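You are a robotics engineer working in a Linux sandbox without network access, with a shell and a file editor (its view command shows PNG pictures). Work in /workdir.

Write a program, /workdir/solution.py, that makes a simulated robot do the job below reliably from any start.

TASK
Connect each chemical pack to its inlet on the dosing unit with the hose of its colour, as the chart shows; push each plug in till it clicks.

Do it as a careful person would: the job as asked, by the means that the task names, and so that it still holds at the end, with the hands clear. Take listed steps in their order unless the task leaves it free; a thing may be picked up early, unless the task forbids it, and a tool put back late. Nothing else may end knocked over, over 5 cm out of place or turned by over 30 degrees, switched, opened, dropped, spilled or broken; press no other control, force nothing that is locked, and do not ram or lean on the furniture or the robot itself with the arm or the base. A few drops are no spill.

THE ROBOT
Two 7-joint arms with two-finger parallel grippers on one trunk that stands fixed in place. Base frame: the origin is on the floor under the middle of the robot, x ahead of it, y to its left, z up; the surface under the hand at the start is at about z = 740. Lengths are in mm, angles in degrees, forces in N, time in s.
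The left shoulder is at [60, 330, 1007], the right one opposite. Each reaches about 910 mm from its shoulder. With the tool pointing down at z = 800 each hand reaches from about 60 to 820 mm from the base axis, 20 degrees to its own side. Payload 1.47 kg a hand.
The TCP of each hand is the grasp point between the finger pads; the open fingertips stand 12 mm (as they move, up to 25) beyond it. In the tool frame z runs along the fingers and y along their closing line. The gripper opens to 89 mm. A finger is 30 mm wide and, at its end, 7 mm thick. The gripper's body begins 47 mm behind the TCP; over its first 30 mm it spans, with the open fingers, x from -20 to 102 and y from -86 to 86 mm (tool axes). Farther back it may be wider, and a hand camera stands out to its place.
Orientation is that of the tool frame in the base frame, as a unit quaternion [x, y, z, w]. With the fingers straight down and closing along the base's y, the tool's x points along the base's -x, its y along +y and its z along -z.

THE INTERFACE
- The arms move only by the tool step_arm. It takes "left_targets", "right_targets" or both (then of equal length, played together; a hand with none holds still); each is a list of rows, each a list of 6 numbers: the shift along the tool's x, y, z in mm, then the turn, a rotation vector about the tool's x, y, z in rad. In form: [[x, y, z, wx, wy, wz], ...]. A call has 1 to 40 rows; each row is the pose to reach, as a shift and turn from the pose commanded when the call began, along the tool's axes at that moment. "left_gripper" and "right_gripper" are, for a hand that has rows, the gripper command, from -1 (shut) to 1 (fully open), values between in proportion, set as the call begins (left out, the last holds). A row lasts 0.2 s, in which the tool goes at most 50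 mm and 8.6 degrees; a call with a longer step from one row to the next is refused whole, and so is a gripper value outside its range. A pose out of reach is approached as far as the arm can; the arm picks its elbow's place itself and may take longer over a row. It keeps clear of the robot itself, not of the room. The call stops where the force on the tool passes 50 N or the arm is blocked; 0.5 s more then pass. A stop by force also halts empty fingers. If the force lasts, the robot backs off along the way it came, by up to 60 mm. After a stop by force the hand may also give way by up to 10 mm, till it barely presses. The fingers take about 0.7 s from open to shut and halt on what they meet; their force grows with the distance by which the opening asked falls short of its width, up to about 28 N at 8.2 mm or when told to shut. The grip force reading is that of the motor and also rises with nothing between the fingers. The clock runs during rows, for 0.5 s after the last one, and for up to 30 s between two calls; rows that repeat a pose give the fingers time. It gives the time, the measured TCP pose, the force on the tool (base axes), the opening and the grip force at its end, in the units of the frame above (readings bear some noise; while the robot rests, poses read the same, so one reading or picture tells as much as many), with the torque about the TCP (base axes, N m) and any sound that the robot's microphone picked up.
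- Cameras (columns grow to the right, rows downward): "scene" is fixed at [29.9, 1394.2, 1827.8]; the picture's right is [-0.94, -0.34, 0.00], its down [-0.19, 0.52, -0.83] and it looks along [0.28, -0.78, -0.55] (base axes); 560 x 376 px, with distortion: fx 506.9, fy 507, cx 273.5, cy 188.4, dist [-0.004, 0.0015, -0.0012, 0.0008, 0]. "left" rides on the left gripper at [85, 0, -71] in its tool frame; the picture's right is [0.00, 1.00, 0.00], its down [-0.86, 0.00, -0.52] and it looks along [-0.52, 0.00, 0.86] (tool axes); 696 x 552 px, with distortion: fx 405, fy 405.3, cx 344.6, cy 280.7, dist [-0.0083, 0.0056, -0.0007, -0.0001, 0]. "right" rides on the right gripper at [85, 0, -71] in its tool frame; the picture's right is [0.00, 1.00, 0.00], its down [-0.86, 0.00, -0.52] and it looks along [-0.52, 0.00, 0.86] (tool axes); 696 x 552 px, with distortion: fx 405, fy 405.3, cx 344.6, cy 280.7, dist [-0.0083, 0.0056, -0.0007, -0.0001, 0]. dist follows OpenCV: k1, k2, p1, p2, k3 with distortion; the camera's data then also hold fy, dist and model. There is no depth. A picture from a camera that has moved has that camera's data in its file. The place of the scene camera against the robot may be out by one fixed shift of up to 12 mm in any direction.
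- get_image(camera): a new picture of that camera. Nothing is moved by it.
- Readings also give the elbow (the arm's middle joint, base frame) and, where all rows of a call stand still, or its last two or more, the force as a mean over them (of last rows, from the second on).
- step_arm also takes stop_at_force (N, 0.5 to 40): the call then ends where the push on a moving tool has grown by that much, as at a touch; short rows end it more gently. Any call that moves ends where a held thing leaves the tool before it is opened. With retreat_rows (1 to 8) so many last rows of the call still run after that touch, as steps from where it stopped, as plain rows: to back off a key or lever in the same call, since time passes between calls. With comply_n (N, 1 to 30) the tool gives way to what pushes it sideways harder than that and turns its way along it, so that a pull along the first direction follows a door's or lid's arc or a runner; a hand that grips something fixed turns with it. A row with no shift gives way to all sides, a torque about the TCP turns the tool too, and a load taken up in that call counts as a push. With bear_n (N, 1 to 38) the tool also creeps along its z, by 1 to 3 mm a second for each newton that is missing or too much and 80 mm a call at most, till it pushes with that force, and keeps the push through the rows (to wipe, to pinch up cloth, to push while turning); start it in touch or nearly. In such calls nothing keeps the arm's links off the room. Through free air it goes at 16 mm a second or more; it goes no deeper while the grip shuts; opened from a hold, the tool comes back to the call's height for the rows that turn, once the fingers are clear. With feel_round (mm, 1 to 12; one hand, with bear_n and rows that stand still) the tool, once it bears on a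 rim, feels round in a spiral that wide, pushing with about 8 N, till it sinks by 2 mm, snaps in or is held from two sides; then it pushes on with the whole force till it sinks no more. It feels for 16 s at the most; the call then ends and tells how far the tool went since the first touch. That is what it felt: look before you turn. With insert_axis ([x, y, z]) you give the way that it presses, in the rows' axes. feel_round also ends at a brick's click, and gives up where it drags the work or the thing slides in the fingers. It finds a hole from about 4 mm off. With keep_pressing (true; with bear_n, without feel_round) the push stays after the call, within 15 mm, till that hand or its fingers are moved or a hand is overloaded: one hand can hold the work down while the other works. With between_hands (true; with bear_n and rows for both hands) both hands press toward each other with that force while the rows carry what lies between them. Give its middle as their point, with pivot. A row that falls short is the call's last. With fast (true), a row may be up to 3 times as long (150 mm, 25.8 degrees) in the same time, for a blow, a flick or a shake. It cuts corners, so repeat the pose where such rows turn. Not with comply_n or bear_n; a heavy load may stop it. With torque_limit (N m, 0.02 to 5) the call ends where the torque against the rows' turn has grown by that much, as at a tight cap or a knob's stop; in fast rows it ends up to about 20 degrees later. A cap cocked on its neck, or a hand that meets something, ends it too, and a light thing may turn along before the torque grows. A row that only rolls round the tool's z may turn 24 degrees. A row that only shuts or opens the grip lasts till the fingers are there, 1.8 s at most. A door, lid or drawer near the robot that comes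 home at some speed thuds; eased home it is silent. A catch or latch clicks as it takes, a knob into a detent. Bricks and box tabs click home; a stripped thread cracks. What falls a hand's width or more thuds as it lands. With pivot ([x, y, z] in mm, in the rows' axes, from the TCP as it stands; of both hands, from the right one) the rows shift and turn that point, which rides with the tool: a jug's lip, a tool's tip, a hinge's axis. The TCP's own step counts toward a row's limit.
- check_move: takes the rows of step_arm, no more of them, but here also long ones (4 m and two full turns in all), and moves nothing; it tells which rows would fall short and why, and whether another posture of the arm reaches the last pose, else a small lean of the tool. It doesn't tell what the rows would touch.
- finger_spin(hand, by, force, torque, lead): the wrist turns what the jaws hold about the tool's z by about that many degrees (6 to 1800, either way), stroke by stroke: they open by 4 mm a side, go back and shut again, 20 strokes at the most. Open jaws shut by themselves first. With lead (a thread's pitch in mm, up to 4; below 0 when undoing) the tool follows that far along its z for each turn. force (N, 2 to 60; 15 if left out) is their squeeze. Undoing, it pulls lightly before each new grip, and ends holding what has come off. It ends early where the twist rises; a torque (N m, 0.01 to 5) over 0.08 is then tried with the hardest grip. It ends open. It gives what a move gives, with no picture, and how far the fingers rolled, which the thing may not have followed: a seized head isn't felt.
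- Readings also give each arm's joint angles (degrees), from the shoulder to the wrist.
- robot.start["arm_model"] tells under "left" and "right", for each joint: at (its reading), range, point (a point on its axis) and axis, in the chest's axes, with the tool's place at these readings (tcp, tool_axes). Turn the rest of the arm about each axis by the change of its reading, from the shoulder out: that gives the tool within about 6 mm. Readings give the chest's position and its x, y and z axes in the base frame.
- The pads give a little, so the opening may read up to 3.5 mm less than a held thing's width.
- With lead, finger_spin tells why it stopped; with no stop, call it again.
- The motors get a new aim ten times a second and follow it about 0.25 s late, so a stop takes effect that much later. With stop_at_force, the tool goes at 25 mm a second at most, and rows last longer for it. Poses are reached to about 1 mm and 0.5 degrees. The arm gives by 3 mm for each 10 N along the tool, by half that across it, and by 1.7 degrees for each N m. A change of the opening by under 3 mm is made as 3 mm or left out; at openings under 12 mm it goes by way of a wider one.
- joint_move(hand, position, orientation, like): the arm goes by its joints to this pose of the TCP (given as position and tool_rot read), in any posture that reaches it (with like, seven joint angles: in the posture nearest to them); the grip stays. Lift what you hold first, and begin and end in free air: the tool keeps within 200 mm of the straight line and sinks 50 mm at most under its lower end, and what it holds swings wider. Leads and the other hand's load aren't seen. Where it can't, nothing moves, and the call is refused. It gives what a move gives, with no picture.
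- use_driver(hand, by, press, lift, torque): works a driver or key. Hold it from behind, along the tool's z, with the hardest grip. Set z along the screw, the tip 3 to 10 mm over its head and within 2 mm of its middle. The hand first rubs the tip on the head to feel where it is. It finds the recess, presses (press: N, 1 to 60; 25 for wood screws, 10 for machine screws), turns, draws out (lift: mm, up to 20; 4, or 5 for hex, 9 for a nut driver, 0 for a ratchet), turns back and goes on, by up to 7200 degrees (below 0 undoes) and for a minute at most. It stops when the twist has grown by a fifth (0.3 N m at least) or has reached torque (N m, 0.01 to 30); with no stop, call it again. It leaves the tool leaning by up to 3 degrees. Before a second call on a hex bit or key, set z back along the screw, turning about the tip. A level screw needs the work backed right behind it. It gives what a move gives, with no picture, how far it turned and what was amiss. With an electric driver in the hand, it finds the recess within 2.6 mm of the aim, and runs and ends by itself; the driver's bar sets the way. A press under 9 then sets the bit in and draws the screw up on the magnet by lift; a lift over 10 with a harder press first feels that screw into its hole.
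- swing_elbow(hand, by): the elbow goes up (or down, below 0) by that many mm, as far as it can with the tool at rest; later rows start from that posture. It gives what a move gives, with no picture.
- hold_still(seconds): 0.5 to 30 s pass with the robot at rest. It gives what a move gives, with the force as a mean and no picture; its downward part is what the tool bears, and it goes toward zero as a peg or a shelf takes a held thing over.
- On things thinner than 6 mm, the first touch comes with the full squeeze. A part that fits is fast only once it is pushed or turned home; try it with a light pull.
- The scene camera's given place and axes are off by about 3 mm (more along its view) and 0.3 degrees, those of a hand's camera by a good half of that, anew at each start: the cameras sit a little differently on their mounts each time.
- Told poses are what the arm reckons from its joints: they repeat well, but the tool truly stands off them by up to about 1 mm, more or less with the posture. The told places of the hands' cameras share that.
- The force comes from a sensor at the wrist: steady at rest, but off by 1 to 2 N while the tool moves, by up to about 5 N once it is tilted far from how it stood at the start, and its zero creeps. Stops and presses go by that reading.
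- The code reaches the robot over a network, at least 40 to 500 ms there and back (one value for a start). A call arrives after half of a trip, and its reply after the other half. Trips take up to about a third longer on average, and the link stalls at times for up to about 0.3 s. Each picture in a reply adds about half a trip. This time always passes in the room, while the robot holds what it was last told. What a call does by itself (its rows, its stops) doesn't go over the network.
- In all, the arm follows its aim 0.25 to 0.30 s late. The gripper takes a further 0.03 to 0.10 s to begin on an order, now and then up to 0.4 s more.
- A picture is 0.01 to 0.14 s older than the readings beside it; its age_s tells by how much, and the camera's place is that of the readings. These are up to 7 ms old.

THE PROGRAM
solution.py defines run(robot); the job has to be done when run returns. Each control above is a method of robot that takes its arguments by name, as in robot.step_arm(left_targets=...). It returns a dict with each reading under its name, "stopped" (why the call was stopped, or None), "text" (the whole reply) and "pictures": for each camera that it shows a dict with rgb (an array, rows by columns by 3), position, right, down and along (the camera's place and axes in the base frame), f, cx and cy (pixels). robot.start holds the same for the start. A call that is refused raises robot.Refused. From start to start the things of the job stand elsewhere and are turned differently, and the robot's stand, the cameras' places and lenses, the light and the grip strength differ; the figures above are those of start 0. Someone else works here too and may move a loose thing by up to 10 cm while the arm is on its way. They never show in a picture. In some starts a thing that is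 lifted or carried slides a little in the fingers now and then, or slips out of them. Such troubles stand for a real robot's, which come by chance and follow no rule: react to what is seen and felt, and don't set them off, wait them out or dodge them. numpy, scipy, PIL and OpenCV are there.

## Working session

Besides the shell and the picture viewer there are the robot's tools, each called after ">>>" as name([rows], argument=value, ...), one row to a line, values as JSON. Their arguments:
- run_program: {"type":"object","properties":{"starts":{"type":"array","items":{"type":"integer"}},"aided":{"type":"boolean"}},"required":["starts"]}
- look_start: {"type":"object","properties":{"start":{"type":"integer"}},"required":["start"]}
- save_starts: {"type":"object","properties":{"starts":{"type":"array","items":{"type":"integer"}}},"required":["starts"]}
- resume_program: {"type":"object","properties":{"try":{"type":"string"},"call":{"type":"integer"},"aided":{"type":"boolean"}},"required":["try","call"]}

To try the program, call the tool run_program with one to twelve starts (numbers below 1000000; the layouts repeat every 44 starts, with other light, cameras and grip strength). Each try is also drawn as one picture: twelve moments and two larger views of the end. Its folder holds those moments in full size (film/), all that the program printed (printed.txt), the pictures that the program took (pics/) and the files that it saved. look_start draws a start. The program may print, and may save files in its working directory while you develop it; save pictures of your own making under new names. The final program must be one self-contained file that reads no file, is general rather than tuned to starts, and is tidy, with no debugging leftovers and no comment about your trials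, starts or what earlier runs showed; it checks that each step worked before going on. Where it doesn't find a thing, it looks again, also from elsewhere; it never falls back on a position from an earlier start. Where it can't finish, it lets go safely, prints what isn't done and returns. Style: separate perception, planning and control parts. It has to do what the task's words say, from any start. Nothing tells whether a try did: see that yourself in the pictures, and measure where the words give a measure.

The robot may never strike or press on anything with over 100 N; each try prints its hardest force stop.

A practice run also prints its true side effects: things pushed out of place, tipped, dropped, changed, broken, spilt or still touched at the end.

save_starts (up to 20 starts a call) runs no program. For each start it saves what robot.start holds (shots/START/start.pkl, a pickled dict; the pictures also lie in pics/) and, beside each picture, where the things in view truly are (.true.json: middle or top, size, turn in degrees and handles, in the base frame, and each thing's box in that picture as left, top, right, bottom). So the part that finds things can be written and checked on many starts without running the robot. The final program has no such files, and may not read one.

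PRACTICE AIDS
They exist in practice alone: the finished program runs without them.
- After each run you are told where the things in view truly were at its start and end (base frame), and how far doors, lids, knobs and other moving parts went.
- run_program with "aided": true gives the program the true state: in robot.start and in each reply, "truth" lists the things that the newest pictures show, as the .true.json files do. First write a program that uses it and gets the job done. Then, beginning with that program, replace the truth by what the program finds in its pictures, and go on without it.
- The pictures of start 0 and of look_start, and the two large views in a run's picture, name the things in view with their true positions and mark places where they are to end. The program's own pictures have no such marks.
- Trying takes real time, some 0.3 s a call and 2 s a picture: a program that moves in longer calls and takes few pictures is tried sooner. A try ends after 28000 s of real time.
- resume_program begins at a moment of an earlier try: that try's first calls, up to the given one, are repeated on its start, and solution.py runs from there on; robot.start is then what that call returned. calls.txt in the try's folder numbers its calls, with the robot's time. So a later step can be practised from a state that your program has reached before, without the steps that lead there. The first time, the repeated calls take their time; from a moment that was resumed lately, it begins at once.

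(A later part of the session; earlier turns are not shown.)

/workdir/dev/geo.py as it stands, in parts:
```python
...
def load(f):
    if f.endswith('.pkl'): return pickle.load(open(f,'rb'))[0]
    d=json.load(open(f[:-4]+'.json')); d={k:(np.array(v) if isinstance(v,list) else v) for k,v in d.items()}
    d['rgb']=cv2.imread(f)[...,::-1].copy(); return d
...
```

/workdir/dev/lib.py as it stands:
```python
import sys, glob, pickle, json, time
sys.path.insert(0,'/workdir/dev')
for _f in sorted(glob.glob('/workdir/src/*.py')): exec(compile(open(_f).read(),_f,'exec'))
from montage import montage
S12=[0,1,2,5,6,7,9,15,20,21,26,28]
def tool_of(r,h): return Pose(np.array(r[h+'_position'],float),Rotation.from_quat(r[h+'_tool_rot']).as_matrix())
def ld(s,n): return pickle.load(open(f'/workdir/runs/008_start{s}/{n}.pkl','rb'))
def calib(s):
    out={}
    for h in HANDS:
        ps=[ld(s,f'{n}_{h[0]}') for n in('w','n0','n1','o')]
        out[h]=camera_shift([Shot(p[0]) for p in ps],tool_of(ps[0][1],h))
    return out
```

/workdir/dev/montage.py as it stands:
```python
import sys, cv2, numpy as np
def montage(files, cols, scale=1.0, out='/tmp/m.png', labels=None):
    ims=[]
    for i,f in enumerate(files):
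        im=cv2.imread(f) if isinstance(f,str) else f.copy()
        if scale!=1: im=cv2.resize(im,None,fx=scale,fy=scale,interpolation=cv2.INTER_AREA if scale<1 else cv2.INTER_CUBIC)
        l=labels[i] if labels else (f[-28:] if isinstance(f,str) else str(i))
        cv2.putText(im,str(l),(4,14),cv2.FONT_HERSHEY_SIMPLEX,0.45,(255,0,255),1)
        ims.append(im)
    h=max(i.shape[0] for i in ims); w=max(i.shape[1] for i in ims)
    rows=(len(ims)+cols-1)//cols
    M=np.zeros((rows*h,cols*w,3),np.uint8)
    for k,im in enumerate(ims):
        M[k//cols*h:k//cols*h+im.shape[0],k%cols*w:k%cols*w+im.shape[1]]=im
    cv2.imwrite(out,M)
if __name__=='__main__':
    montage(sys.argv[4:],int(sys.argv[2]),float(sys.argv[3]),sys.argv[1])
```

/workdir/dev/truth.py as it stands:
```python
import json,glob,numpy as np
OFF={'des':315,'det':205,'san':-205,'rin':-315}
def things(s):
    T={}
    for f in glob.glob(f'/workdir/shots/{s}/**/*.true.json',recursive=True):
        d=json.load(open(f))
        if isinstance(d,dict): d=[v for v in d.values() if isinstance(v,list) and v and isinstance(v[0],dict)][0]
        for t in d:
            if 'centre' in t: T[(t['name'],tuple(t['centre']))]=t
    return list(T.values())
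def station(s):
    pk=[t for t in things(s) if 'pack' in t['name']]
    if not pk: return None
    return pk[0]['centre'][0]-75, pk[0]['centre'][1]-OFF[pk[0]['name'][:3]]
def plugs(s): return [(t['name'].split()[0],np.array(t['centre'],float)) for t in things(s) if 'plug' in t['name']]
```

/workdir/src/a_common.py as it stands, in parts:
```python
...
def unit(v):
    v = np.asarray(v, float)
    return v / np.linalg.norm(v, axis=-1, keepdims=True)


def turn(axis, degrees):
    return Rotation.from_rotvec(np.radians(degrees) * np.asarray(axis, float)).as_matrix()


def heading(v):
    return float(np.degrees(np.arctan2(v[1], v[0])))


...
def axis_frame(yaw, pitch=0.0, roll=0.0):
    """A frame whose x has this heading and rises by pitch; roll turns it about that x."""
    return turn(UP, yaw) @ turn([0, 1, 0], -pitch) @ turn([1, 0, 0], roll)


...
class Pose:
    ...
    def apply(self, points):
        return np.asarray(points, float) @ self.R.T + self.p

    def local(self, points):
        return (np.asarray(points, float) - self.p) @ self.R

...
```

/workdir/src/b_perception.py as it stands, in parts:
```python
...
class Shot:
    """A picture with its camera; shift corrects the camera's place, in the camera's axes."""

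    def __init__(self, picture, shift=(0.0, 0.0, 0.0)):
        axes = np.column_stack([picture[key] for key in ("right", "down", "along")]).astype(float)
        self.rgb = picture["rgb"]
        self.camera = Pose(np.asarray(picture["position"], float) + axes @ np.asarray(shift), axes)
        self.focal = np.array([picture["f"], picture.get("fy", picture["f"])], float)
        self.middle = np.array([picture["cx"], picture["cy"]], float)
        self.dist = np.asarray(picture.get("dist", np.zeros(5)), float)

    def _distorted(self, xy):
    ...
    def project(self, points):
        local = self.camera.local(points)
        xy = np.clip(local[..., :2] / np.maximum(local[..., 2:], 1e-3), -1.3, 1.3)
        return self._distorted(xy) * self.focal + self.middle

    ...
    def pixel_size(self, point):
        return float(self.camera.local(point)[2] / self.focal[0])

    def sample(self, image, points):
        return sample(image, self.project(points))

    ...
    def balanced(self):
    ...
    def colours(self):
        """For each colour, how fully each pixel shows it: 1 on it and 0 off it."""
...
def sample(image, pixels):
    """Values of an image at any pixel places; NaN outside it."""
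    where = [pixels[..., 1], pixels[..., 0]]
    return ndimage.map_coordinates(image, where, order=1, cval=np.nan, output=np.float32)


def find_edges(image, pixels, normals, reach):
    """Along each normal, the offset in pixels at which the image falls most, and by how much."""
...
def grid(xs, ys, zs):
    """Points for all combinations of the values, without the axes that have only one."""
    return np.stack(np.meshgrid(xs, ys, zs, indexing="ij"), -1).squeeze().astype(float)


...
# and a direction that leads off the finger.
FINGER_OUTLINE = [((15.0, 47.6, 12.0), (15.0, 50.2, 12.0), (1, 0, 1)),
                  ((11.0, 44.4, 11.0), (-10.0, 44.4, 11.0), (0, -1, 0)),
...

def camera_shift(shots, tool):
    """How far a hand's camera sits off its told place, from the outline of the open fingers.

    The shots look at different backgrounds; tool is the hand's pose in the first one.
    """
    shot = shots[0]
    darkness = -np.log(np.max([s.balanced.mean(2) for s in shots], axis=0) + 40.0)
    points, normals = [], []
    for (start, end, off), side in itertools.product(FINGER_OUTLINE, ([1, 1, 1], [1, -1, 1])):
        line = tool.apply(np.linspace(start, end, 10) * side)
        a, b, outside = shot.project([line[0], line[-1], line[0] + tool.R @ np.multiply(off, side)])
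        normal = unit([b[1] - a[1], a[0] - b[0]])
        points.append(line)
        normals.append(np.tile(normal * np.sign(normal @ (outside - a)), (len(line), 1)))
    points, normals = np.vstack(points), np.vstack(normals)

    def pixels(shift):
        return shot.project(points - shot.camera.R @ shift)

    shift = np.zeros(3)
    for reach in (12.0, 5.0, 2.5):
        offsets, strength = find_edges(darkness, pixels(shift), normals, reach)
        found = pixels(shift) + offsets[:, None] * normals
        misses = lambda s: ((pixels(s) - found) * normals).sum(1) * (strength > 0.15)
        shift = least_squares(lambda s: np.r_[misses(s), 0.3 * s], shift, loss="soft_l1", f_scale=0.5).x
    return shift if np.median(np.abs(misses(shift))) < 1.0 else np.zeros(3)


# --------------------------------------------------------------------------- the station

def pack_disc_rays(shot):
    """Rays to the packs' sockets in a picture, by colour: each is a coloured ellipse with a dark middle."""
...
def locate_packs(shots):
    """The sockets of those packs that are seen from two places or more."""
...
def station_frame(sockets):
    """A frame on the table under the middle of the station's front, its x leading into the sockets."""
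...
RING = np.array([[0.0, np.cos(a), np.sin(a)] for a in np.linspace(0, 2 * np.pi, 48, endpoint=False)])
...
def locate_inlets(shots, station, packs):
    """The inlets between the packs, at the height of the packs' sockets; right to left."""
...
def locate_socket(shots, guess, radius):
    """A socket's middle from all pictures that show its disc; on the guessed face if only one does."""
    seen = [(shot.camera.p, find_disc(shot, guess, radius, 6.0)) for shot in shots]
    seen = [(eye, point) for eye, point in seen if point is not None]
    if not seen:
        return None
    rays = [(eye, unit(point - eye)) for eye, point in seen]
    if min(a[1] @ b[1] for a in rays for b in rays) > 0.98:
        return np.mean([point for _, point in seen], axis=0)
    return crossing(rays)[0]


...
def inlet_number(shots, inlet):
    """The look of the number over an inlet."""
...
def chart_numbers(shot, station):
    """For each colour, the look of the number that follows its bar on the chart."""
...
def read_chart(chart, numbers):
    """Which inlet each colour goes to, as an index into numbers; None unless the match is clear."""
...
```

```bash
cd /workdir && python3 - <<'E'
s=open('src/b_perception.py').read()
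a=s.index('def camera_shift'); b=s.index('# --------------------------------------------------------------------------- the station')
s=s[:a]+'''def mount_pose(error):
    """A camera's error as a pose in its own axes, from three shifts and a roll."""
    return Pose(np.asarray(error[:3], float), turn(UP, error[3]))


def camera_error(shots, tool):
    """How a hand's camera sits off its told place, from the outline of the open fingers; or None.

    The shots look at different backgrounds; tool is the hand's pose in the first one.
    """
    shot = shots[0]
    darkness = -np.max([s.balanced.mean(2) for s in shots], axis=0)
    points, normals = [], []
    for (start, end, off), side in itertools.product(FINGER_OUTLINE, ([1, 1, 1], [1, -1, 1])):
        line = tool.apply(np.linspace(start, end, 10) * side)
        a, b, outside = shot.project([line[0], line[-1], line[0] + tool.R @ np.multiply(off, side)])
        normal = unit([b[1] - a[1], a[0] - b[0]])
        points.append(line)
        normals.append(np.tile(normal * np.sign(normal @ (outside - a)), (len(line), 1)))
    points, normals = shot.camera.local(np.vstack(points)), np.vstack(normals)

    def pixels(error):
        return shot.project(shot.camera.apply(mount_pose(error).local(points)))

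    error = np.zeros(4)
    for reach in (18.0, 6.0, 2.5):
        offsets, strength = find_edges(darkness, pixels(error), normals, reach)
        found = pixels(error) + offsets[:, None] * normals
        misses = lambda e: ((pixels(e) - found) * normals).sum(1) * (strength > 15.0)
        error = least_squares(lambda e: np.r_[misses(e), e * [0.2, 0.2, 0.1, 3.0]], error, loss="soft_l1", f_scale=0.5).x
    fits = (strength > 15.0) & (np.abs(misses(error)) < 1.0)
    return mount_pose(error) if fits.mean() > 0.7 else None


'''+s[b:]
s=s.replace('''    """A picture with its camera; shift corrects the camera's place, in the camera's axes."""

    def __init__(self, picture, shift=(0.0, 0.0, 0.0)):''','''    """A picture with its camera; error is where that camera truly sits, in its told axes."""

    def __init__(self, picture, error=None):''')
s=s.replace('''        self.camera = Pose(np.asarray(picture["position"], float) + axes @ np.asarray(shift), axes)
''','''        told = Pose(np.asarray(picture["position"], float), axes)
        self.camera = told @ error if error else told
''')
open('src/b_perception.py','w').write(s)
s=open('dev/lib.py').read().replace('camera_shift','camera_error'); open('dev/lib.py','w').write(s)
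E
cat > /tmp/t2.py <<'E'
exec(open('/workdir/dev/lib.py').read())
src=open('/workdir/src/b_perception.py').read()
f=src[src.index('def camera_error'):src.index('# --------------------------------------------------------------------------- the station')]
f=f.replace("return mount_pose(error) if fits.mean() > 0.7 else None","return error,misses(error),fits.mean(),((pixels(np.zeros(4))-found)*normals).sum(1)")
exec(f)
np.set_printoptions(linewidth=200,suppress=True)
sets=[]
for s in range(30):
    r=pickle.load(open(f'/workdir/shots/{s}/start.pkl','rb'))
    for h in HANDS:
        if s in S12:
            ps=[ld(s,f'{n}_{h[0]}') for n in('w','n0','n1','o')]; sets.append(([p[0] for p in ps],tool_of(ps[0][1],h)))
        else: sets.append(([r['pictures'][h]],tool_of(r,h)))
P=np.array([12.0,44.4,-14.0,51.4])
def setm(P):
    global FINGER_OUTLINE
    FINGER_OUTLINE=[((15.0, 47.6, P[0]), (15.0, 50.2, P[0]), (1, 0, 1)),((11.0, P[1], 11.0), (-10.0, P[1], 11.0), (0, -1, 0)),((P[2], P[1], 7.0), (P[2], P[1], -8.0), (0, -1, 0)),((15.0, P[3], 9.5), (15.0, P[3], 2.5), (0, 1, 0))]
def ev():
    R=[camera_error([Shot(p) for p in ps],T) for ps,T in sets]
    ok=[r for r in R if r[2]>0.5]
    return R,np.mean([np.median(r[3].reshape(4,20),1) for r in ok],0)
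for it in range(3):
    setm(P); R,m0=ev(); print(P.round(2),m0.round(2),np.mean([r[0] for r in R],0).round(2),np.std([r[0] for r in R],0).round(2),np.sort([r[2] for r in R])[:6])
    # sensitivities
    sh=Shot(sets[0][0][0]); T=sets[0][1]; J=np.zeros((4,4))
    def off(P):
        setm(P); o=[]
        for (a,b,d),(a0,b0,_) in zip(FINGER_OUTLINE,F0):
            A,B,O=sh.project(T.apply([a0,b0,np.add(a0,d)])); n=unit([B[1]-A[1],A[0]-B[0]]); n*=np.sign(n@(O-A))
            o.append(n@sh.project(T.apply(np.add(a,b)/2)))
        return np.array(o)
    F0=FINGER_OUTLINE
    J=np.array([(off(P+0.1*e)-off(P))/0.1 for e in np.eye(4)]).T
    P=P-np.linalg.solve(J,m0)
setm(P); R,m0=ev(); print(P.round(2))
M=np.array([np.median(r[1].reshape(8,10),1) for r in R]); print(M.mean(0).round(2),M.std(0).round(2))
E
python3 /tmp/t2.py
```

```text
[ 12.   44.4 -14.   51.4] [ 2.09 -0.2  -0.59 -2.36] [ 0.18 -0.34  0.25 -0.05] [1.34 1.07 2.13 0.48] [0.3875 0.5    0.5125 0.5125 0.525  0.55  ]
[ 11.16  44.34 -14.25  52.1 ] [ 0.08  0.12  0.04 -0.18] [ 0.21  0.01  0.05 -0.02] [1.23 1.01 2.24 0.24] [0.7375 0.8    0.8375 0.8625 0.8875 0.9125]
[ 11.12  44.38 -14.31  52.16] [-0.    0.01  0.01 -0.  ] [ 0.21  0.01 -0.05 -0.02] [1.23 1.01 2.24 0.24] [0.7375 0.8    0.8375 0.8625 0.8875 0.9   ]
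[ 11.12  44.38 -14.31  52.16]
[-0.03 -0.04  0.05  0.1   0.02  0.03  0.03  0.08] [0.08 0.18 0.16 0.32 0.15 0.13 0.14 0.14]
```

```bash
cd /workdir && python3 - <<'E'
s=open('src/b_perception.py').read()
a=s.index('FINGER_OUTLINE = ['); b=s.index('def mount_pose')
s=s[:a]+'''FINGER_OUTLINE = [((14.3, 47.8, 12.0), (14.3, 50.6, 12.0), (1, 0, 1)),
                  ((11.0, 44.4, 11.0), (-10.0, 44.4, 11.0), (0, -1, 0)),
                  ((-14.3, 44.4, 7.0), (-14.3, 44.4, -8.0), (0, -1, 0)),
                  ((15.0, 52.15, 9.0), (15.0, 52.15, 2.5), (0, 1, 0))]


'''+s[b:]
open('src/b_perception.py','w').write(s)
E
cat > /tmp/t3.py <<'E'
exec(open('/workdir/dev/lib.py').read())
np.set_printoptions(linewidth=200,suppress=True)
CAL={}
for s in S12:
    t0=time.time()
    c=CAL[s]=calib(s); F,cy=pickle.load(open(f'/workdir/runs/008_start{s}/Fc.pkl','rb'))
    g=lambda n,h: Shot(ld(s,n)[0],c[h])
    sh={h:{n:g(f'{n}_{h[0]}',h) for n in('w','n0','n1','n2','o')} for h in HANDS}
    print(s,{h[0]+n:''.join(k[0] for k in pack_disc_rays(x)) for h in HANDS for n,x in sh[h].items()})
    packs=locate_packs([sh[h][n] for h in HANDS for n in('w','n0')])
    print('  ',{k[0]:tuple(map(float,(v-[F,cy,790]).round(1))) for k,v in packs.items()})
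    if len(packs)<4: continue
    st=station_frame(packs.values())
    for h in HANDS:
        inl=locate_inlets([sh[h][n] for n in('w','n1','n2')],st,packs)
        print('  ',h[0],[tuple(map(float,(v-[F,cy,790]).round(1))) for v in inl])
    allsh=[sh[h][n] for h in HANDS for n in('w','n1','n2')]
    nums=[inlet_number(allsh,Pose(p,st.R)) for p in inl]
    ch=chart_numbers(g('chart','left'),st)
    print('  ',read_chart(ch,nums),[n is not None for n in nums],list(ch),'%.1fs'%(time.time()-t0))
    if s in(0,21) and len(ch)==4 and all(n is not None for n in nums): print((np.array(list(ch.values()))@np.array(nums).T).round(2))
pickle.dump({s:{h:(p.p,p.R) for h,p in c.items()} for s,c in CAL.items()},open('/tmp/cal.pkl','wb'))
E
python3 /tmp/t3.py
```

```text
0 {'lw': 'ryg', 'ln0': 'ry', 'ln1': 'ry', 'ln2': '', 'lo': 'ry', 'rw': 'rgb', 'rn0': 'gb', 'rn1': 'gb', 'rn2': '', 'ro': 'gb'}
   {'r': (-0.5, 203.8, 0.7), 'y': (7.1, 315.5, -2.2), 'g': (-2.0, -205.2, 1.5), 'b': (1.6, -315.3, -0.1)}
   l [(0.9, -91.8, -0.1), (-0.3, -31.4, 0.4), (0.4, 28.5, 0.2), (1.1, 88.4, 0.0)]
   r [(0.1, -90.0, -0.5), (-0.4, -30.1, -0.5), (-0.8, 29.8, -0.7), (2.2, 91.2, -2.4)]
   {'red': np.int64(1), 'yellow': np.int64(2), 'green': np.int64(3), 'blue': np.int64(0)} [True, True, True, True] ['red', 'yellow', 'green', 'blue'] 2.8s
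[[0.41 0.98 0.73 0.45]
 [0.26 0.74 0.98 0.52]
 [0.15 0.42 0.57 0.95]
 [0.97 0.41 0.27 0.28]]
1 {'lw': 'ry', 'ln0': 'ry', 'ln1': 'ry', 'ln2': '', 'lo': 'ry', 'rw': 'rgb', 'rn0': 'gb', 'rn1': 'gb', 'rn2': '', 'ro': 'gb'}
   {'r': (-0.1, 204.5, -0.6), 'y': (-1.7, 314.1, -0.0), 'g': (-0.2, -205.0, 0.2), 'b': (-0.6, -314.7, 0.4)}
   l [(-9.4, -85.5, 4.9), (-2.1, -29.7, 0.7), (-1.9, 29.9, 0.4), (-1.8, 89.4, 0.2)]
   r [(0.3, -90.0, -0.5), (0.1, -30.1, -0.4), (-0.0, 29.8, -0.4), (-0.8, 89.3, -0.0)]
   {'red': np.int64(1), 'yellow': np.int64(2), 'green': np.int64(3), 'blue': np.int64(0)} [True, True, True, True] ['red', 'yellow', 'green', 'blue'] 2.6s
2 {'lw': 'ryg', 'ln0': 'ry', 'ln1': 'ry', 'ln2': '', 'lo': 'ry', 'rw': 'gb', 'rn0': 'gb', 'rn1': 'gb', 'rn2': '', 'ro': 'gb'}
   {'r': (-0.6, 204.5, 1.5), 'y': (-1.5, 313.8, 1.8), 'g': (0.3, -205.1, -0.0), 'b': (-2.6, -314.5, 0.9)}
   l [(-1.2, -89.7, 1.5), (0.6, -30.7, 0.3), (0.6, 29.3, 0.2), (0.5, 89.4, 0.1)]
   r [(-0.4, -90.1, -1.0), (-0.4, -30.2, -1.0), (-0.4, 29.7, -0.9), (-0.4, 89.7, -1.0)]
   {'red': np.int64(1), 'yellow': np.int64(2), 'green': np.int64(3), 'blue': np.int64(0)} [True, True, True, True] ['red', 'yellow', 'green', 'blue'] 2.5s
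5 {'lw': 'ry', 'ln0': 'ry', 'ln1': 'ry', 'ln2': '', 'lo': 'ry', 'rw': 'gb', 'rn0': 'gb', 'rn1': 'gb', 'rn2': '', 'ro': 'gb'}
   {'r': (-0.0, 203.7, -0.0), 'y': (0.9, 314.2, -0.7), 'g': (-0.5, -203.9, -0.7), 'b': (-0.1, -313.8, -0.6)}
   l [(-2.4, -90.2, 0.8), (-1.5, -30.8, 0.2), (-1.3, 29.1, 0.1), (-1.1, 88.9, -0.0)]
   r [(-0.4, -88.8, -1.8), (-0.8, -28.9, -1.7), (-1.2, 31.0, -1.7), (-2.3, 90.6, -1.3)]
   {'red': np.int64(1), 'yellow': np.int64(2), 'green': np.int64(3), 'blue': np.int64(0)} [True, True, True, True] ['red', 'yellow', 'green', 'blue'] 2.4s
6 {'lw': 'ryg', 'ln0': 'ry', 'ln1': 'ry', 'ln2': '', 'lo': 'ry', 'rw': 'gb', 'rn0': 'gb', 'rn1': 'gb', 'rn2': '', 'ro': 'b'}
   {'r': (-0.1, 204.9, -0.2), 'y': (-0.2, 314.8, -0.0), 'g': (-0.2, -205.3, 0.5), 'b': (-2.9, -314.6, 2.8)}
   l [(-0.7, -90.2, -0.7), (-0.3, -30.4, -0.7), (-0.3, 29.7, -0.6), (-0.4, 89.7, -0.5)]
   r [(-0.5, -90.4, 0.3), (-0.5, -30.6, 0.2), (-0.5, 29.3, -0.0), (-0.5, 89.2, -0.3)]
   {'red': np.int64(1), 'yellow': np.int64(2), 'green': np.int64(3), 'blue': np.int64(0)} [True, True, True, True] ['red', 'yellow', 'green', 'blue'] 2.5s
7 {'lw': 'ry', 'ln0': 'ry', 'ln1': 'ry', 'ln2': '', 'lo': 'ry', 'rw': 'rgb', 'rn0': 'gb', 'rn1': 'gb', 'rn2': '', 'ro': 'gb'}
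   {'r': (-1.6, 204.6, -0.4), 'y': (-6.5, 312.8, 3.4), 'g': (-1.7, -205.0, -0.7), 'b': (-2.6, -314.2, 0.1)}
   l [(0.8, -92.0, -2.5), (0.6, -31.5, -1.9), (0.5, 28.9, -1.8), (0.4, 89.2, -1.7)]
   r [(-1.0, -89.8, -1.1), (-1.3, -30.1, -1.1), (-1.3, 29.8, -1.1), (-3.5, 88.8, -0.1)]
   {'red': np.int64(1), 'yellow': np.int64(2), 'green': np.int64(3), 'blue': np.int64(0)} [True, True, True, True] ['red', 'yellow', 'green', 'blue'] 2.7s
9 {'lw': 'ryg', 'ln0': 'ry', 'ln1': 'ry', 'ln2': '', 'lo': 'ry', 'rw': 'gb', 'rn0': 'gb', 'rn1': 'gb', 'rn2': '', 'ro': 'gb'}
   {'r': (0.1, 205.0, 0.2), 'y': (-0.3, 314.9, 0.4), 'g': (-0.9, -204.1, 0.3), 'b': (0.3, -313.8, 0.0)}
   l [(-0.2, -90.0, -0.1), (0.1, -30.2, -0.3), (0.1, 29.8, -0.3), (-0.0, 89.8, -0.3)]
   r [(-0.6, -88.8, -0.5), (-1.1, -29.0, -0.4), (-1.6, 30.7, -0.3), (-3.5, 89.6, 0.8)]
   {'red': np.int64(1), 'yellow': np.int64(2), 'green': np.int64(3), 'blue': np.int64(0)} [True, True, True, True] ['red', 'yellow', 'green', 'blue'] 2.7s
15 {'lw': 'ryg', 'ln0': 'ry', 'ln1': 'ry', 'ln2': '', 'lo': 'ry', 'rw': 'rgb', 'rn0': 'gb', 'rn1': 'gb', 'rn2': '', 'ro': 'gb'}
   {'r': (-2.4, 204.9, 1.1), 'y': (-1.3, 314.3, 0.6), 'g': (-2.2, -204.1, 0.8), 'b': (-3.1, -313.0, 1.5)}
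   l [(-2.4, -89.5, 0.2), (-1.3, -30.2, -0.4), (-1.1, 29.6, -0.3), (-1.0, 89.5, -0.3)]
   r [(-0.4, -89.0, 0.0), (-0.6, -29.2, 0.3), (-0.8, 30.7, 0.5), (-2.1, 90.2, 0.9)]
   {'red': np.int64(1), 'yellow': np.int64(2), 'green': np.int64(3), 'blue': np.int64(0)} [True, True, True, True] ['red', 'yellow', 'green', 'blue'] 2.5s
20 {'lw': 'ry', 'ln0': 'ry', 'ln1': 'ry', 'ln2': '', 'lo': 'ry', 'rw': 'gb', 'rn0': 'gb', 'rn1': 'gb', 'rn2': '', 'ro': 'gb'}
   {'r': (-0.0, 204.9, 0.2), 'y': (0.4, 315.1, -0.3), 'g': (-0.1, -205.2, 0.6), 'b': (1.0, -315.3, -0.3)}
   l [(2.0, -90.8, -1.7), (0.4, -30.2, -0.9), (0.5, 29.8, -1.0), (0.6, 89.9, -1.0)]
   r [(0.6, -90.2, -0.7), (0.5, -30.3, -0.5), (0.5, 29.8, -0.5), (0.4, 89.7, -0.3)]
   {'red': np.int64(1), 'yellow': np.int64(2), 'green': np.int64(3), 'blue': np.int64(0)} [True, True, True, True] ['red', 'yellow', 'green', 'blue'] 2.4s
21 {'lw': 'ry', 'ln0': 'ry', 'ln1': 'ry', 'ln2': '', 'lo': 'ry', 'rw': 'rgb', 'rn0': 'gb', 'rn1': 'gb', 'rn2': '', 'ro': 'gb'}
   {'r': (-0.6, 204.6, 0.3), 'y': (-2.3, 314.1, 1.1), 'g': (0.0, -204.4, 1.1), 'b': (-0.0, -314.2, 1.4)}
   l [(-0.5, -90.6, -0.3), (-0.6, -30.6, -0.3), (-0.5, 29.4, -0.4), (-0.4, 89.4, -0.5)]
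   r [(0.7, -89.6, -0.1), (0.5, -29.6, -0.1), (0.5, 30.5, -0.3), (0.9, 90.7, -0.7)]
   {'red': np.int64(1), 'yellow': np.int64(2), 'green': np.int64(3), 'blue': np.int64(0)} [True, True, True, True] ['red', 'yellow', 'green', 'blue'] 2.4s
[[0.5  0.94 0.73 0.45]
 [0.29 0.72 0.99 0.56]
 [0.14 0.41 0.54 0.98]
 [0.94 0.49 0.27 0.13]]
26 {'lw': 'ryg', 'ln0': 'ry', 'ln1': 'ry', 'ln2': '', 'lo': 'ry', 'rw': 'rgb', 'rn0': 'gb', 'rn1': 'gb', 'rn2': '', 'ro': 'gb'}
   {'r': (0.2, 204.6, 0.7), 'y': (-2.3, 313.8, 3.0), 'g': (0.5, -205.1, -0.4), 'b': (-5.2, -313.7, 2.1)}
   l [(-2.0, -88.8, 2.4), (0.7, -30.4, 0.9), (1.0, 29.5, 0.9), (1.0, 89.5, 0.9)]
   r [(-0.2, -90.1, -0.9), (-0.2, -30.2, -0.9), (-0.2, 29.7, -0.8), (-1.4, 89.0, -0.2)]
   {'red': np.int64(1), 'yellow': np.int64(2), 'green': np.int64(3), 'blue': np.int64(0)} [True, True, True, True] ['red', 'yellow', 'green', 'blue'] 2.5s
28 {'lw': 'ry', 'ln0': 'ry', 'ln1': 'ry', 'ln2': '', 'lo': 'ry', 'rw': 'gb', 'rn0': 'gb', 'rn1': 'gb', 'rn2': '', 'ro': 'gb'}
   {'r': (-1.2, 204.5, -0.3), 'y': (-1.7, 314.2, -0.1), 'g': (-0.8, -204.8, 0.7), 'b': (-1.6, -314.2, 1.2)}
   l [(-2.2, -89.9, -0.5), (-1.7, -30.4, -0.6), (-1.6, 29.5, -0.7), (-1.6, 89.3, -0.7)]
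   r [(-0.5, -89.8, 0.2), (-0.7, -30.0, 0.3), (-0.7, 29.9, 0.3), (-1.7, 89.4, 0.7)]
   {'red': np.int64(1), 'yellow': np.int64(2), 'green': np.int64(3), 'blue': np.int64(0)} [True, True, True, True] ['red', 'yellow', 'green', 'blue'] 2.4s
```

```bash
cd /workdir && cat >> src/b_perception.py <<'E'


# --------------------------------------------------------------------------- the plugs

OCTAGON = RING[3::6] / np.cos(np.pi / 8)
BARREL = np.vstack([OCTAGON * r + [x, 0.0, 0.0] for x, r in (
    (BARREL_HALF, BARREL_R), (TAPER - BARREL_HALF, BARREL_R), (-BARREL_HALF, TAPER_R))])

# How far a plug may be from a guess: along, across and up in mm; roll, pitch and yaw in degrees.
ROUGHLY_FLAT = (6.0, 6.0, 0.3, 1.0, 1.0, 10.0)
ON_THE_TABLE = (6.0, 6.0, 3.0, 6.0, 5.0, 10.0)
IN_THE_FINGERS = (2.5, 0.3, 2.5, 1.0, 8.0, 1.0)
IN_THE_SOCKET = (6.0, 1.0, 1.0, 15.0, 3.0, 3.0)


@dataclass
class Plug:
    """The pose has its origin in the middle of the barrel and its x towards the tip."""
    colour: str
    pose: Pose
    quality: float


def plug_outline(shot, pose):
    """Points of a plug where its colour ends in a picture, and the outward normals there."""
    pixels, size = shot.project(pose.apply(BARREL)), shot.pixel_size(pose.p)
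    hull = cv2.convexHull(pixels.astype(np.float32), returnPoints=False).ravel()
    points, normals = [], []
    for i, j in zip(hull, np.roll(hull, -1)):
        side = pixels[j] - pixels[i]
        count = int(round(np.linalg.norm(side) * size / 1.5))
        if count:
            normal = unit([side[1], -side[0]])
            points.extend(BARREL[i] + np.outer((np.arange(count) + 0.5) / count, BARREL[j] - BARREL[i]))
            normals.extend([normal * np.sign(normal @ (pixels[i] - pixels.mean(0)))] * count)
    eye = unit(pose.local(shot.camera.p))
    if eye[0] < -0.3:
        foot = np.array([-BARREL_HALF, 0.0, 0.0])
        arc = foot + COLLAR_R * RING[::2][RING[::2] @ unit(eye * [0, 1, 1]) > 0.45]
        points.extend(arc)
        normals.extend(unit(shot.project(pose.apply(foot)) - shot.project(pose.apply(arc))))
    return np.array(points).reshape(-1, 3), np.array(normals).reshape(-1, 2)


def fit_plug(shots, colour, guess, spread, reaches=(4.0, 2.5, 1.5, 1.0)):
    """Fit the barrel's outline to pictures; the quality is the share of it that is borne out."""
    shots = [shot for shot in shots if shot.pixel_size(guess.p) > 0.1]
    change, quality = np.zeros(6), 0.0

    def posed(change):
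        return guess @ Pose(change[:3], axis_frame(change[5], change[4], change[3]))

    for reach in reaches if shots else ():
        pose, edges = posed(change), []
        for shot in shots:
            points, normals = plug_outline(shot, pose)
            if len(points):
                pixels, size = shot.project(pose.apply(points)), shot.pixel_size(pose.p)
                offsets, strength = find_edges(shot.colours[colour], pixels, normals, max(reach / size, 1.5))
                edges.append((shot, points, normals, pixels + offsets[:, None] * normals, strength > 0.2, size))
        if not edges:
            break
        clear = np.concatenate([edge[4] for edge in edges])

        def misses(change):
            pose = posed(change)
            return np.concatenate([((shot.project(pose.apply(points)) - found) * normals).sum(1) * size
                                   for shot, points, normals, found, _, size in edges])

        def costs(change):
            m = misses(change) * clear / (0.3 * reach)
            return np.r_[0.6 * reach * np.sign(m) * np.sqrt(np.log1p(m * m)), change / spread]

        change = least_squares(costs, change, max_nfev=12).x
        slack = 0.5 + 0.6 * max(edge[5] for edge in edges)
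        quality = float(np.mean(clear & (np.abs(misses(change)) < slack)))
    return Plug(colour, posed(change), quality)


# Places round a plug, in its own frame, that show its colour (weight above 0) or do not.
PLUG_PATTERN = np.array(
    [(x, y, 1 / 28) for x in np.linspace(-10, 12, 7) for y in (-7.0, -2.5, 2.5, 7.0)]
    + [(x, y, -1 / 24) for x in np.linspace(-12, 12, 6) for y in (-13.0, 13.0)]
    + [(x, y, -1 / 12) for x in (-19.5, 19.5) for y in (-7.0, 0.0, 7.0)]
    + [(x, y, -np.sign(x) / 40) for x in (-31.0, -27.0, 27.0, 31.0) for y in (-1.5, 1.5)])


def find_plugs(shot, frame, xs, ys, colours=COLOURS):
    """The plugs that lie within a stretch of a frame on the table; xs and ys are 1 mm apart."""
    pixels = shot.project(frame.apply(grid(xs, ys, [BARREL_R])))
    maps = {name: np.nan_to_num(sample(strength, pixels)) for name, strength in shot.colours.items()}
    covered = np.max(list(maps.values()), axis=0) > 0.5
    disc = cv2.getStructuringElement(cv2.MORPH_ELLIPSE, (17, 17)).astype(np.float32)
    yaws = np.arange(0.0, 360.0, 7.5)
    patterns = np.array([PLUG_PATTERN[:, :2] @ turn(UP, yaw)[:2, :2].T for yaw in yaws])
    nudges = grid(np.arange(-8.0, 8.1, 2.0), np.arange(-8.0, 8.1, 2.0), [0.0]).reshape(-1, 3)[:, :2]
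    plugs = []
    for colour in colours:
        own = np.clip(2.0 * maps[colour] - 0.5, 0.0, 1.0)
        maybe = np.where(covered, np.maximum(own, 0.5), own).astype(np.float32)
        thick, surely = (cv2.filter2D(m, -1, disc / disc.sum()) for m in (maybe, own))
        thick = cv2.GaussianBlur(thick, (0, 0), 2.0)
        for peak in np.argwhere((thick == ndimage.maximum_filter(thick, 21)) & (thick > 0.62) & (surely > 0.45)):
            cells = peak + nudges[:, None, None] + patterns
            scores = np.nan_to_num(sample(maybe, cells[..., ::-1]), nan=0.3) @ PLUG_PATTERN[:, 2]
            n, k = np.unravel_index(np.argmax(scores), scores.shape)
            if scores[n, k] > 0.45:
                place = np.r_[peak + nudges[n] + [xs[0], ys[0]], BARREL_R]
                plugs.append(fit_plug([shot], colour, frame @ Pose(place, axis_frame(yaws[k])), ROUGHLY_FLAT))
    return [plug for plug in plugs if plug.quality > 0.45]


def distinct(plugs):
    """One plug for each that was seen more than once, the best seen first."""
    kept = []
    for plug in sorted(plugs, key=lambda p: -p.quality):
        if all(k.colour != plug.colour or np.linalg.norm(k.pose.p - plug.pose.p) > 25.0 for k in kept):
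            kept.append(plug)
    return kept


def shows(shots, points, colours=COLOURS):
    """Whether each point has one of the colours in every picture that takes it in."""
    pixels = [shot.project(points) for shot in shots]
    present = np.zeros(np.shape(points)[:-1], bool)
    for colour in colours:
        values = np.array([sample(shot.colours[colour], uv) for shot, uv in zip(shots, pixels)])
        present |= (values > 0.45).any(0) & ~(values <= 0.45).any(0)
    return present
E
cat > /tmp/t4.py <<'E'
exec(open('/workdir/dev/lib.py').read())
import truth
np.set_printoptions(linewidth=200,suppress=True)
CAL={s:{h:Pose(*p) for h,p in c.items()} for s,c in pickle.load(open('/tmp/cal.pkl','rb')).items()}
ims=[];E=[]
for s in S12:
    F,cy=pickle.load(open(f'/workdir/runs/008_start{s}/Fc.pkl','rb')); st=Pose(np.array([F,cy,740.]),np.eye(3))
    t0=time.time(); P=[]; shots=[]
    for h,sg in HANDS.items():
        sh=Shot(ld(s,'o_'+h[0])[0],CAL[s][h]); shots.append(sh)
        P+=find_plugs(sh,st,np.arange(-420.,0),np.arange(-380.,380)+sg*230)
    P=distinct(P); T=truth.plugs(s); out=[]
    for p in P:
        c=[t for k,t in T if k==p.colour]; d=min((p.pose.local(t) for t in c),key=np.linalg.norm) if c else np.zeros(3)
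        out.append(f'{p.colour[0]}{p.quality:.2f}/{heading(p.pose.R[:,0]):.0f}/{d[0]:.0f},{d[1]:.0f}')
        if np.linalg.norm(d)<8: E.append(d)
    print(s,len(P),'%.1fs'%(time.time()-t0),' '.join(out))
print(np.mean(E,0),np.std(E,0))
E
python3 /tmp/t4.py
```

```text
0 8 0.7s y0.94/-75/2,0 r0.89/68/2,1 y0.75/93/4,1 b0.70/99/3,2 r0.69/-75/3,-1 g0.66/100/2,1 b0.65/-79/3,-0 g0.54/-96/0,-1
1 8 0.7s y0.76/-84/1,-0 b0.71/85/5,1 y0.70/101/6,-0 g0.65/73/3,2 r0.58/-90/1,0 g0.52/-94/1,-1 r0.45/98/4,1 b0.45/-110/1,-0
2 8 0.6s r0.78/90/3,1 y0.78/-99/1,1 y0.75/81/5,1 b0.63/96/6,1 r0.62/-87/5,0 g0.49/85/4,3 g0.48/-95/1,0 b0.48/-90/-0,1
5 8 0.8s y0.79/94/5,-0 r0.77/76/5,-0 b0.71/96/5,-1 r0.65/-90/3,1 g0.63/-95/6,2 g0.61/84/6,-0 b0.58/-85/3,0 y0.47/-120/10,-13
6 8 0.7s y0.85/91/4,1 y0.79/-91/2,1 r0.75/96/3,1 b0.73/88/4,1 r0.66/-82/2,0 g0.52/98/4,1 g0.50/-97/-2,-1 b0.50/-91/-0,0
7 8 0.7s y0.82/89/3,-1 r0.74/97/2,-1 g0.69/98/5,-1 r0.67/-76/5,2 b0.65/88/2,-0 b0.59/-87/2,2 y0.54/-93/1,2 g0.47/-86/1,2
9 8 0.7s y0.84/81/4,0 r0.76/83/3,0 y0.71/-98/4,-1 r0.69/-92/5,-0 b0.67/-90/2,1 b0.62/88/2,0 g0.58/-91/5,-0 g0.56/84/5,1
15 8 0.7s y0.85/89/4,-1 r0.74/85/3,-1 g0.71/103/2,-2 b0.71/91/5,-1 y0.71/-92/5,1 r0.65/-90/5,0 g0.57/-78/2,-0 b0.48/-90/3,-1
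20 7 0.7s y0.86/81/2,0 r0.77/-94/2,-1 g0.76/106/2,1 r0.75/90/3,1 y0.73/-86/2,-1 b0.70/93/1,0 b0.47/-88/5,1
21 6 1.1s y0.90/-76/3,0 r0.75/105/5,-2 r0.73/-92/2,0 y0.72/95/6,-1 b0.68/89/3,-1 g0.48/-78/5,-0
26 8 0.7s y0.87/90/3,2 b0.78/-65/4,1 y0.77/-105/2,2 b0.71/88/4,2 g0.69/92/2,3 r0.68/-88/1,2 r0.64/89/2,2 g0.49/-81/5,1
28 8 0.7s y0.79/88/5,-1 r0.77/83/5,2 r0.66/-86/4,1 b0.65/94/5,-1 b0.52/-79/2,1 g0.50/100/3,-1 y0.50/-134/1,1 g0.46/-119/-1,-0
[3.04427734 0.35687137 0.05900378] [1.72413754 1.04767989 0.10544997]
```

```bash
cd /workdir && cat >> dev/lib.py <<'E'
def draw_fit(shot,plug,half=None,out=280,show='rgb'):
    c=shot.project(plug.pose.p); size=shot.pixel_size(plug.pose.p); half=half or 34/size; k=out/(2*half)
    M=np.array([[k,0,-k*(c[0]-half)],[0,k,-k*(c[1]-half)]])
    src=shot.rgb[...,::-1] if show=='rgb' else cv2.cvtColor((shot.colours[plug.colour]*255).astype(np.uint8),cv2.COLOR_GRAY2BGR)
    im=cv2.warpAffine(np.ascontiguousarray(src),M,(out,out),flags=cv2.INTER_CUBIC)
    if show=='rgb': im=np.clip(255*(im/255.)**0.75,0,255).astype(np.uint8)
    pts,_=plug_outline(shot,plug.pose)
    extra=[[x,y,0] for x,y in((29,3.75),(29,-3.75),(-23,3.6),(-23,-3.6))]
    for uv in shot.project(plug.pose.apply(np.vstack([pts,extra]))): cv2.circle(im,tuple(np.round((M@np.r_[uv,1])*4).astype(int).tolist()),4,(255,0,255),-1,shift=2)
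    return im
E
cat > /tmp/t5.py <<'E'
exec(open('/workdir/dev/lib.py').read())
CAL={s:{h:Pose(*p) for h,p in c.items()} for s,c in pickle.load(open('/tmp/cal.pkl','rb')).items()}
ims=[];L=[]
for s,n,h in((0,'o_r','right'),(1,'o_r','right'),(0,'n0_l','left'),(21,'n1_r','right'),(2,'n0_r','right')):
    F,cy=pickle.load(open(f'/workdir/runs/008_start{s}/Fc.pkl','rb')); st=Pose(np.array([F,cy,740.]),np.eye(3))
    sh=Shot(ld(s,n)[0],CAL[s][h])
    for p in find_plugs(sh,st,np.arange(-420.,0),np.arange(-380.,380)+HANDS[h]*230)[-2:]:
        ims+=[draw_fit(sh,p),draw_fit(sh,p,show='f')]; L+=[f'{s} {n} {p.quality:.2f}','']
montage(ims,6,1,'/tmp/m.png',L)
E
python3 /tmp/t5.py
```

```text
(no output)
```

View /tmp/m.png

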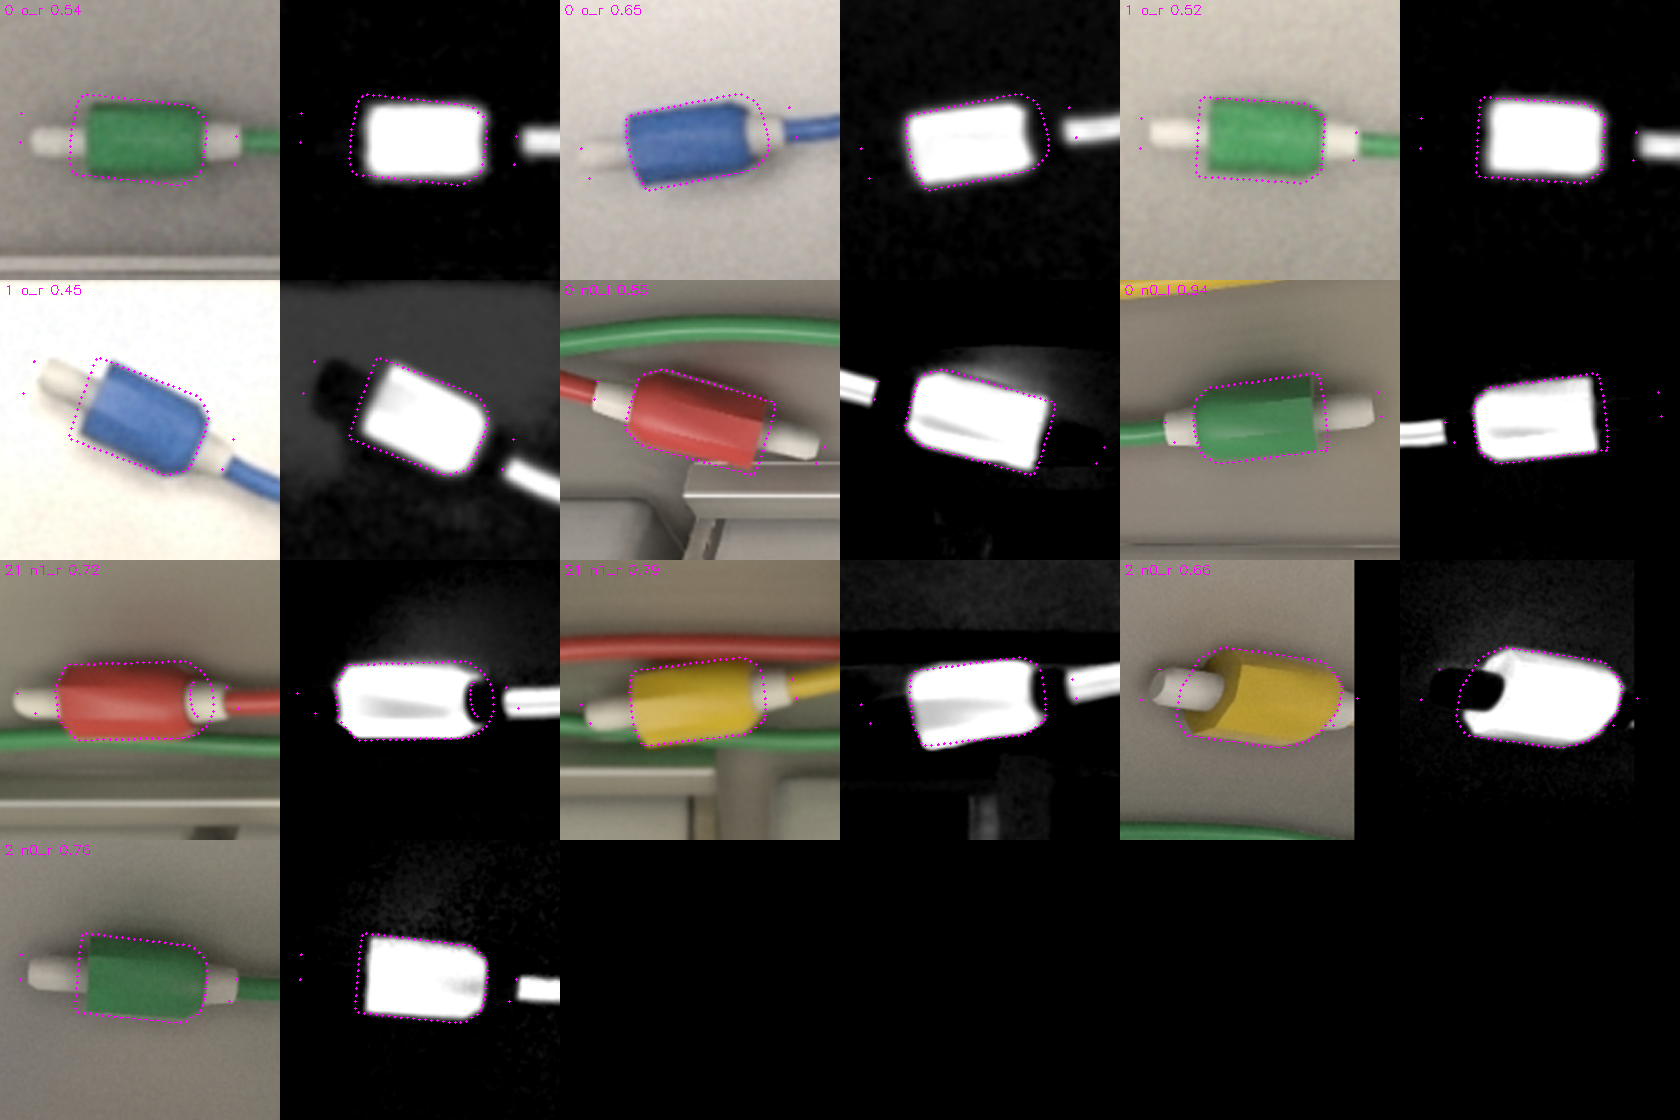

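```bash
cd /workdir && cat > /tmp/t6.py <<'E'
exec(open('/workdir/dev/lib.py').read())
CAL={s:{h:Pose(*p) for h,p in c.items()} for s,c in pickle.load(open('/tmp/cal.pkl','rb')).items()}
def shape(bh,tp,tr,r=9.0):
    global BARREL,BARREL_HALF
    BARREL_HALF=bh
    BARREL=np.vstack([OCTAGON*q+[x,0,0] for x,q in((bh,r),(tp-bh,r),(-bh,tr))])
shape(14,4,6.3)
data=[]
for s in S12[:8]:
    F,cy=pickle.load(open(f'/workdir/runs/008_start{s}/Fc.pkl','rb')); st=Pose(np.array([F,cy,740.]),np.eye(3))
    for h in HANDS:
        sh=Shot(ld(s,'n0_'+h[0])[0],CAL[s][h])
        for p in find_plugs(sh,st,np.arange(-170.,0),np.arange(-200.,200)+HANDS[h]*270):
            if p.quality>0.7: data.append((sh,p))
print(len(data))
def score():
    out=[]
    for sh,p in data:
        q=fit_plug([sh],p.colour,p.pose,(3,3,.3,5,1,5),(1.5,1.0))
        pts,n=plug_outline(sh,q.pose); size=sh.pixel_size(q.pose.p)
        o,st=find_edges(sh.colours[p.colour],sh.project(q.pose.apply(pts)),n,1.2/size)
        out.append(np.mean(np.minimum(np.abs(o*size)+(st<.2),0.8)))
    return np.mean(out)
base=[14,4,6.3,9.0]
for k,vals in enumerate(([13.5,13.75,14,14.25],[3,3.5,4,4.5,5],[5.4,5.8,6.3,6.8,7.2],[8.6,8.8,9,9.2])):
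    r=[]
    for v in vals:
        b=list(base); b[k]=v; shape(*b); r.append(score())
    print(vals,np.round(r,3)); base[k]=vals[int(np.argmin(r))]
print(base)
E
python3 /tmp/t6.py
```

```text
34
[13.5, 13.75, 14, 14.25] [0.329 0.31  0.318 0.358]
[3, 3.5, 4, 4.5, 5] [0.33  0.321 0.31  0.304 0.298]
[5.4, 5.8, 6.3, 6.8, 7.2] [0.322 0.311 0.298 0.303 0.315]
[8.6, 8.8, 9, 9.2] [0.273 0.265 0.298 0.366]
[13.75, 5, 6.3, 8.8]
```

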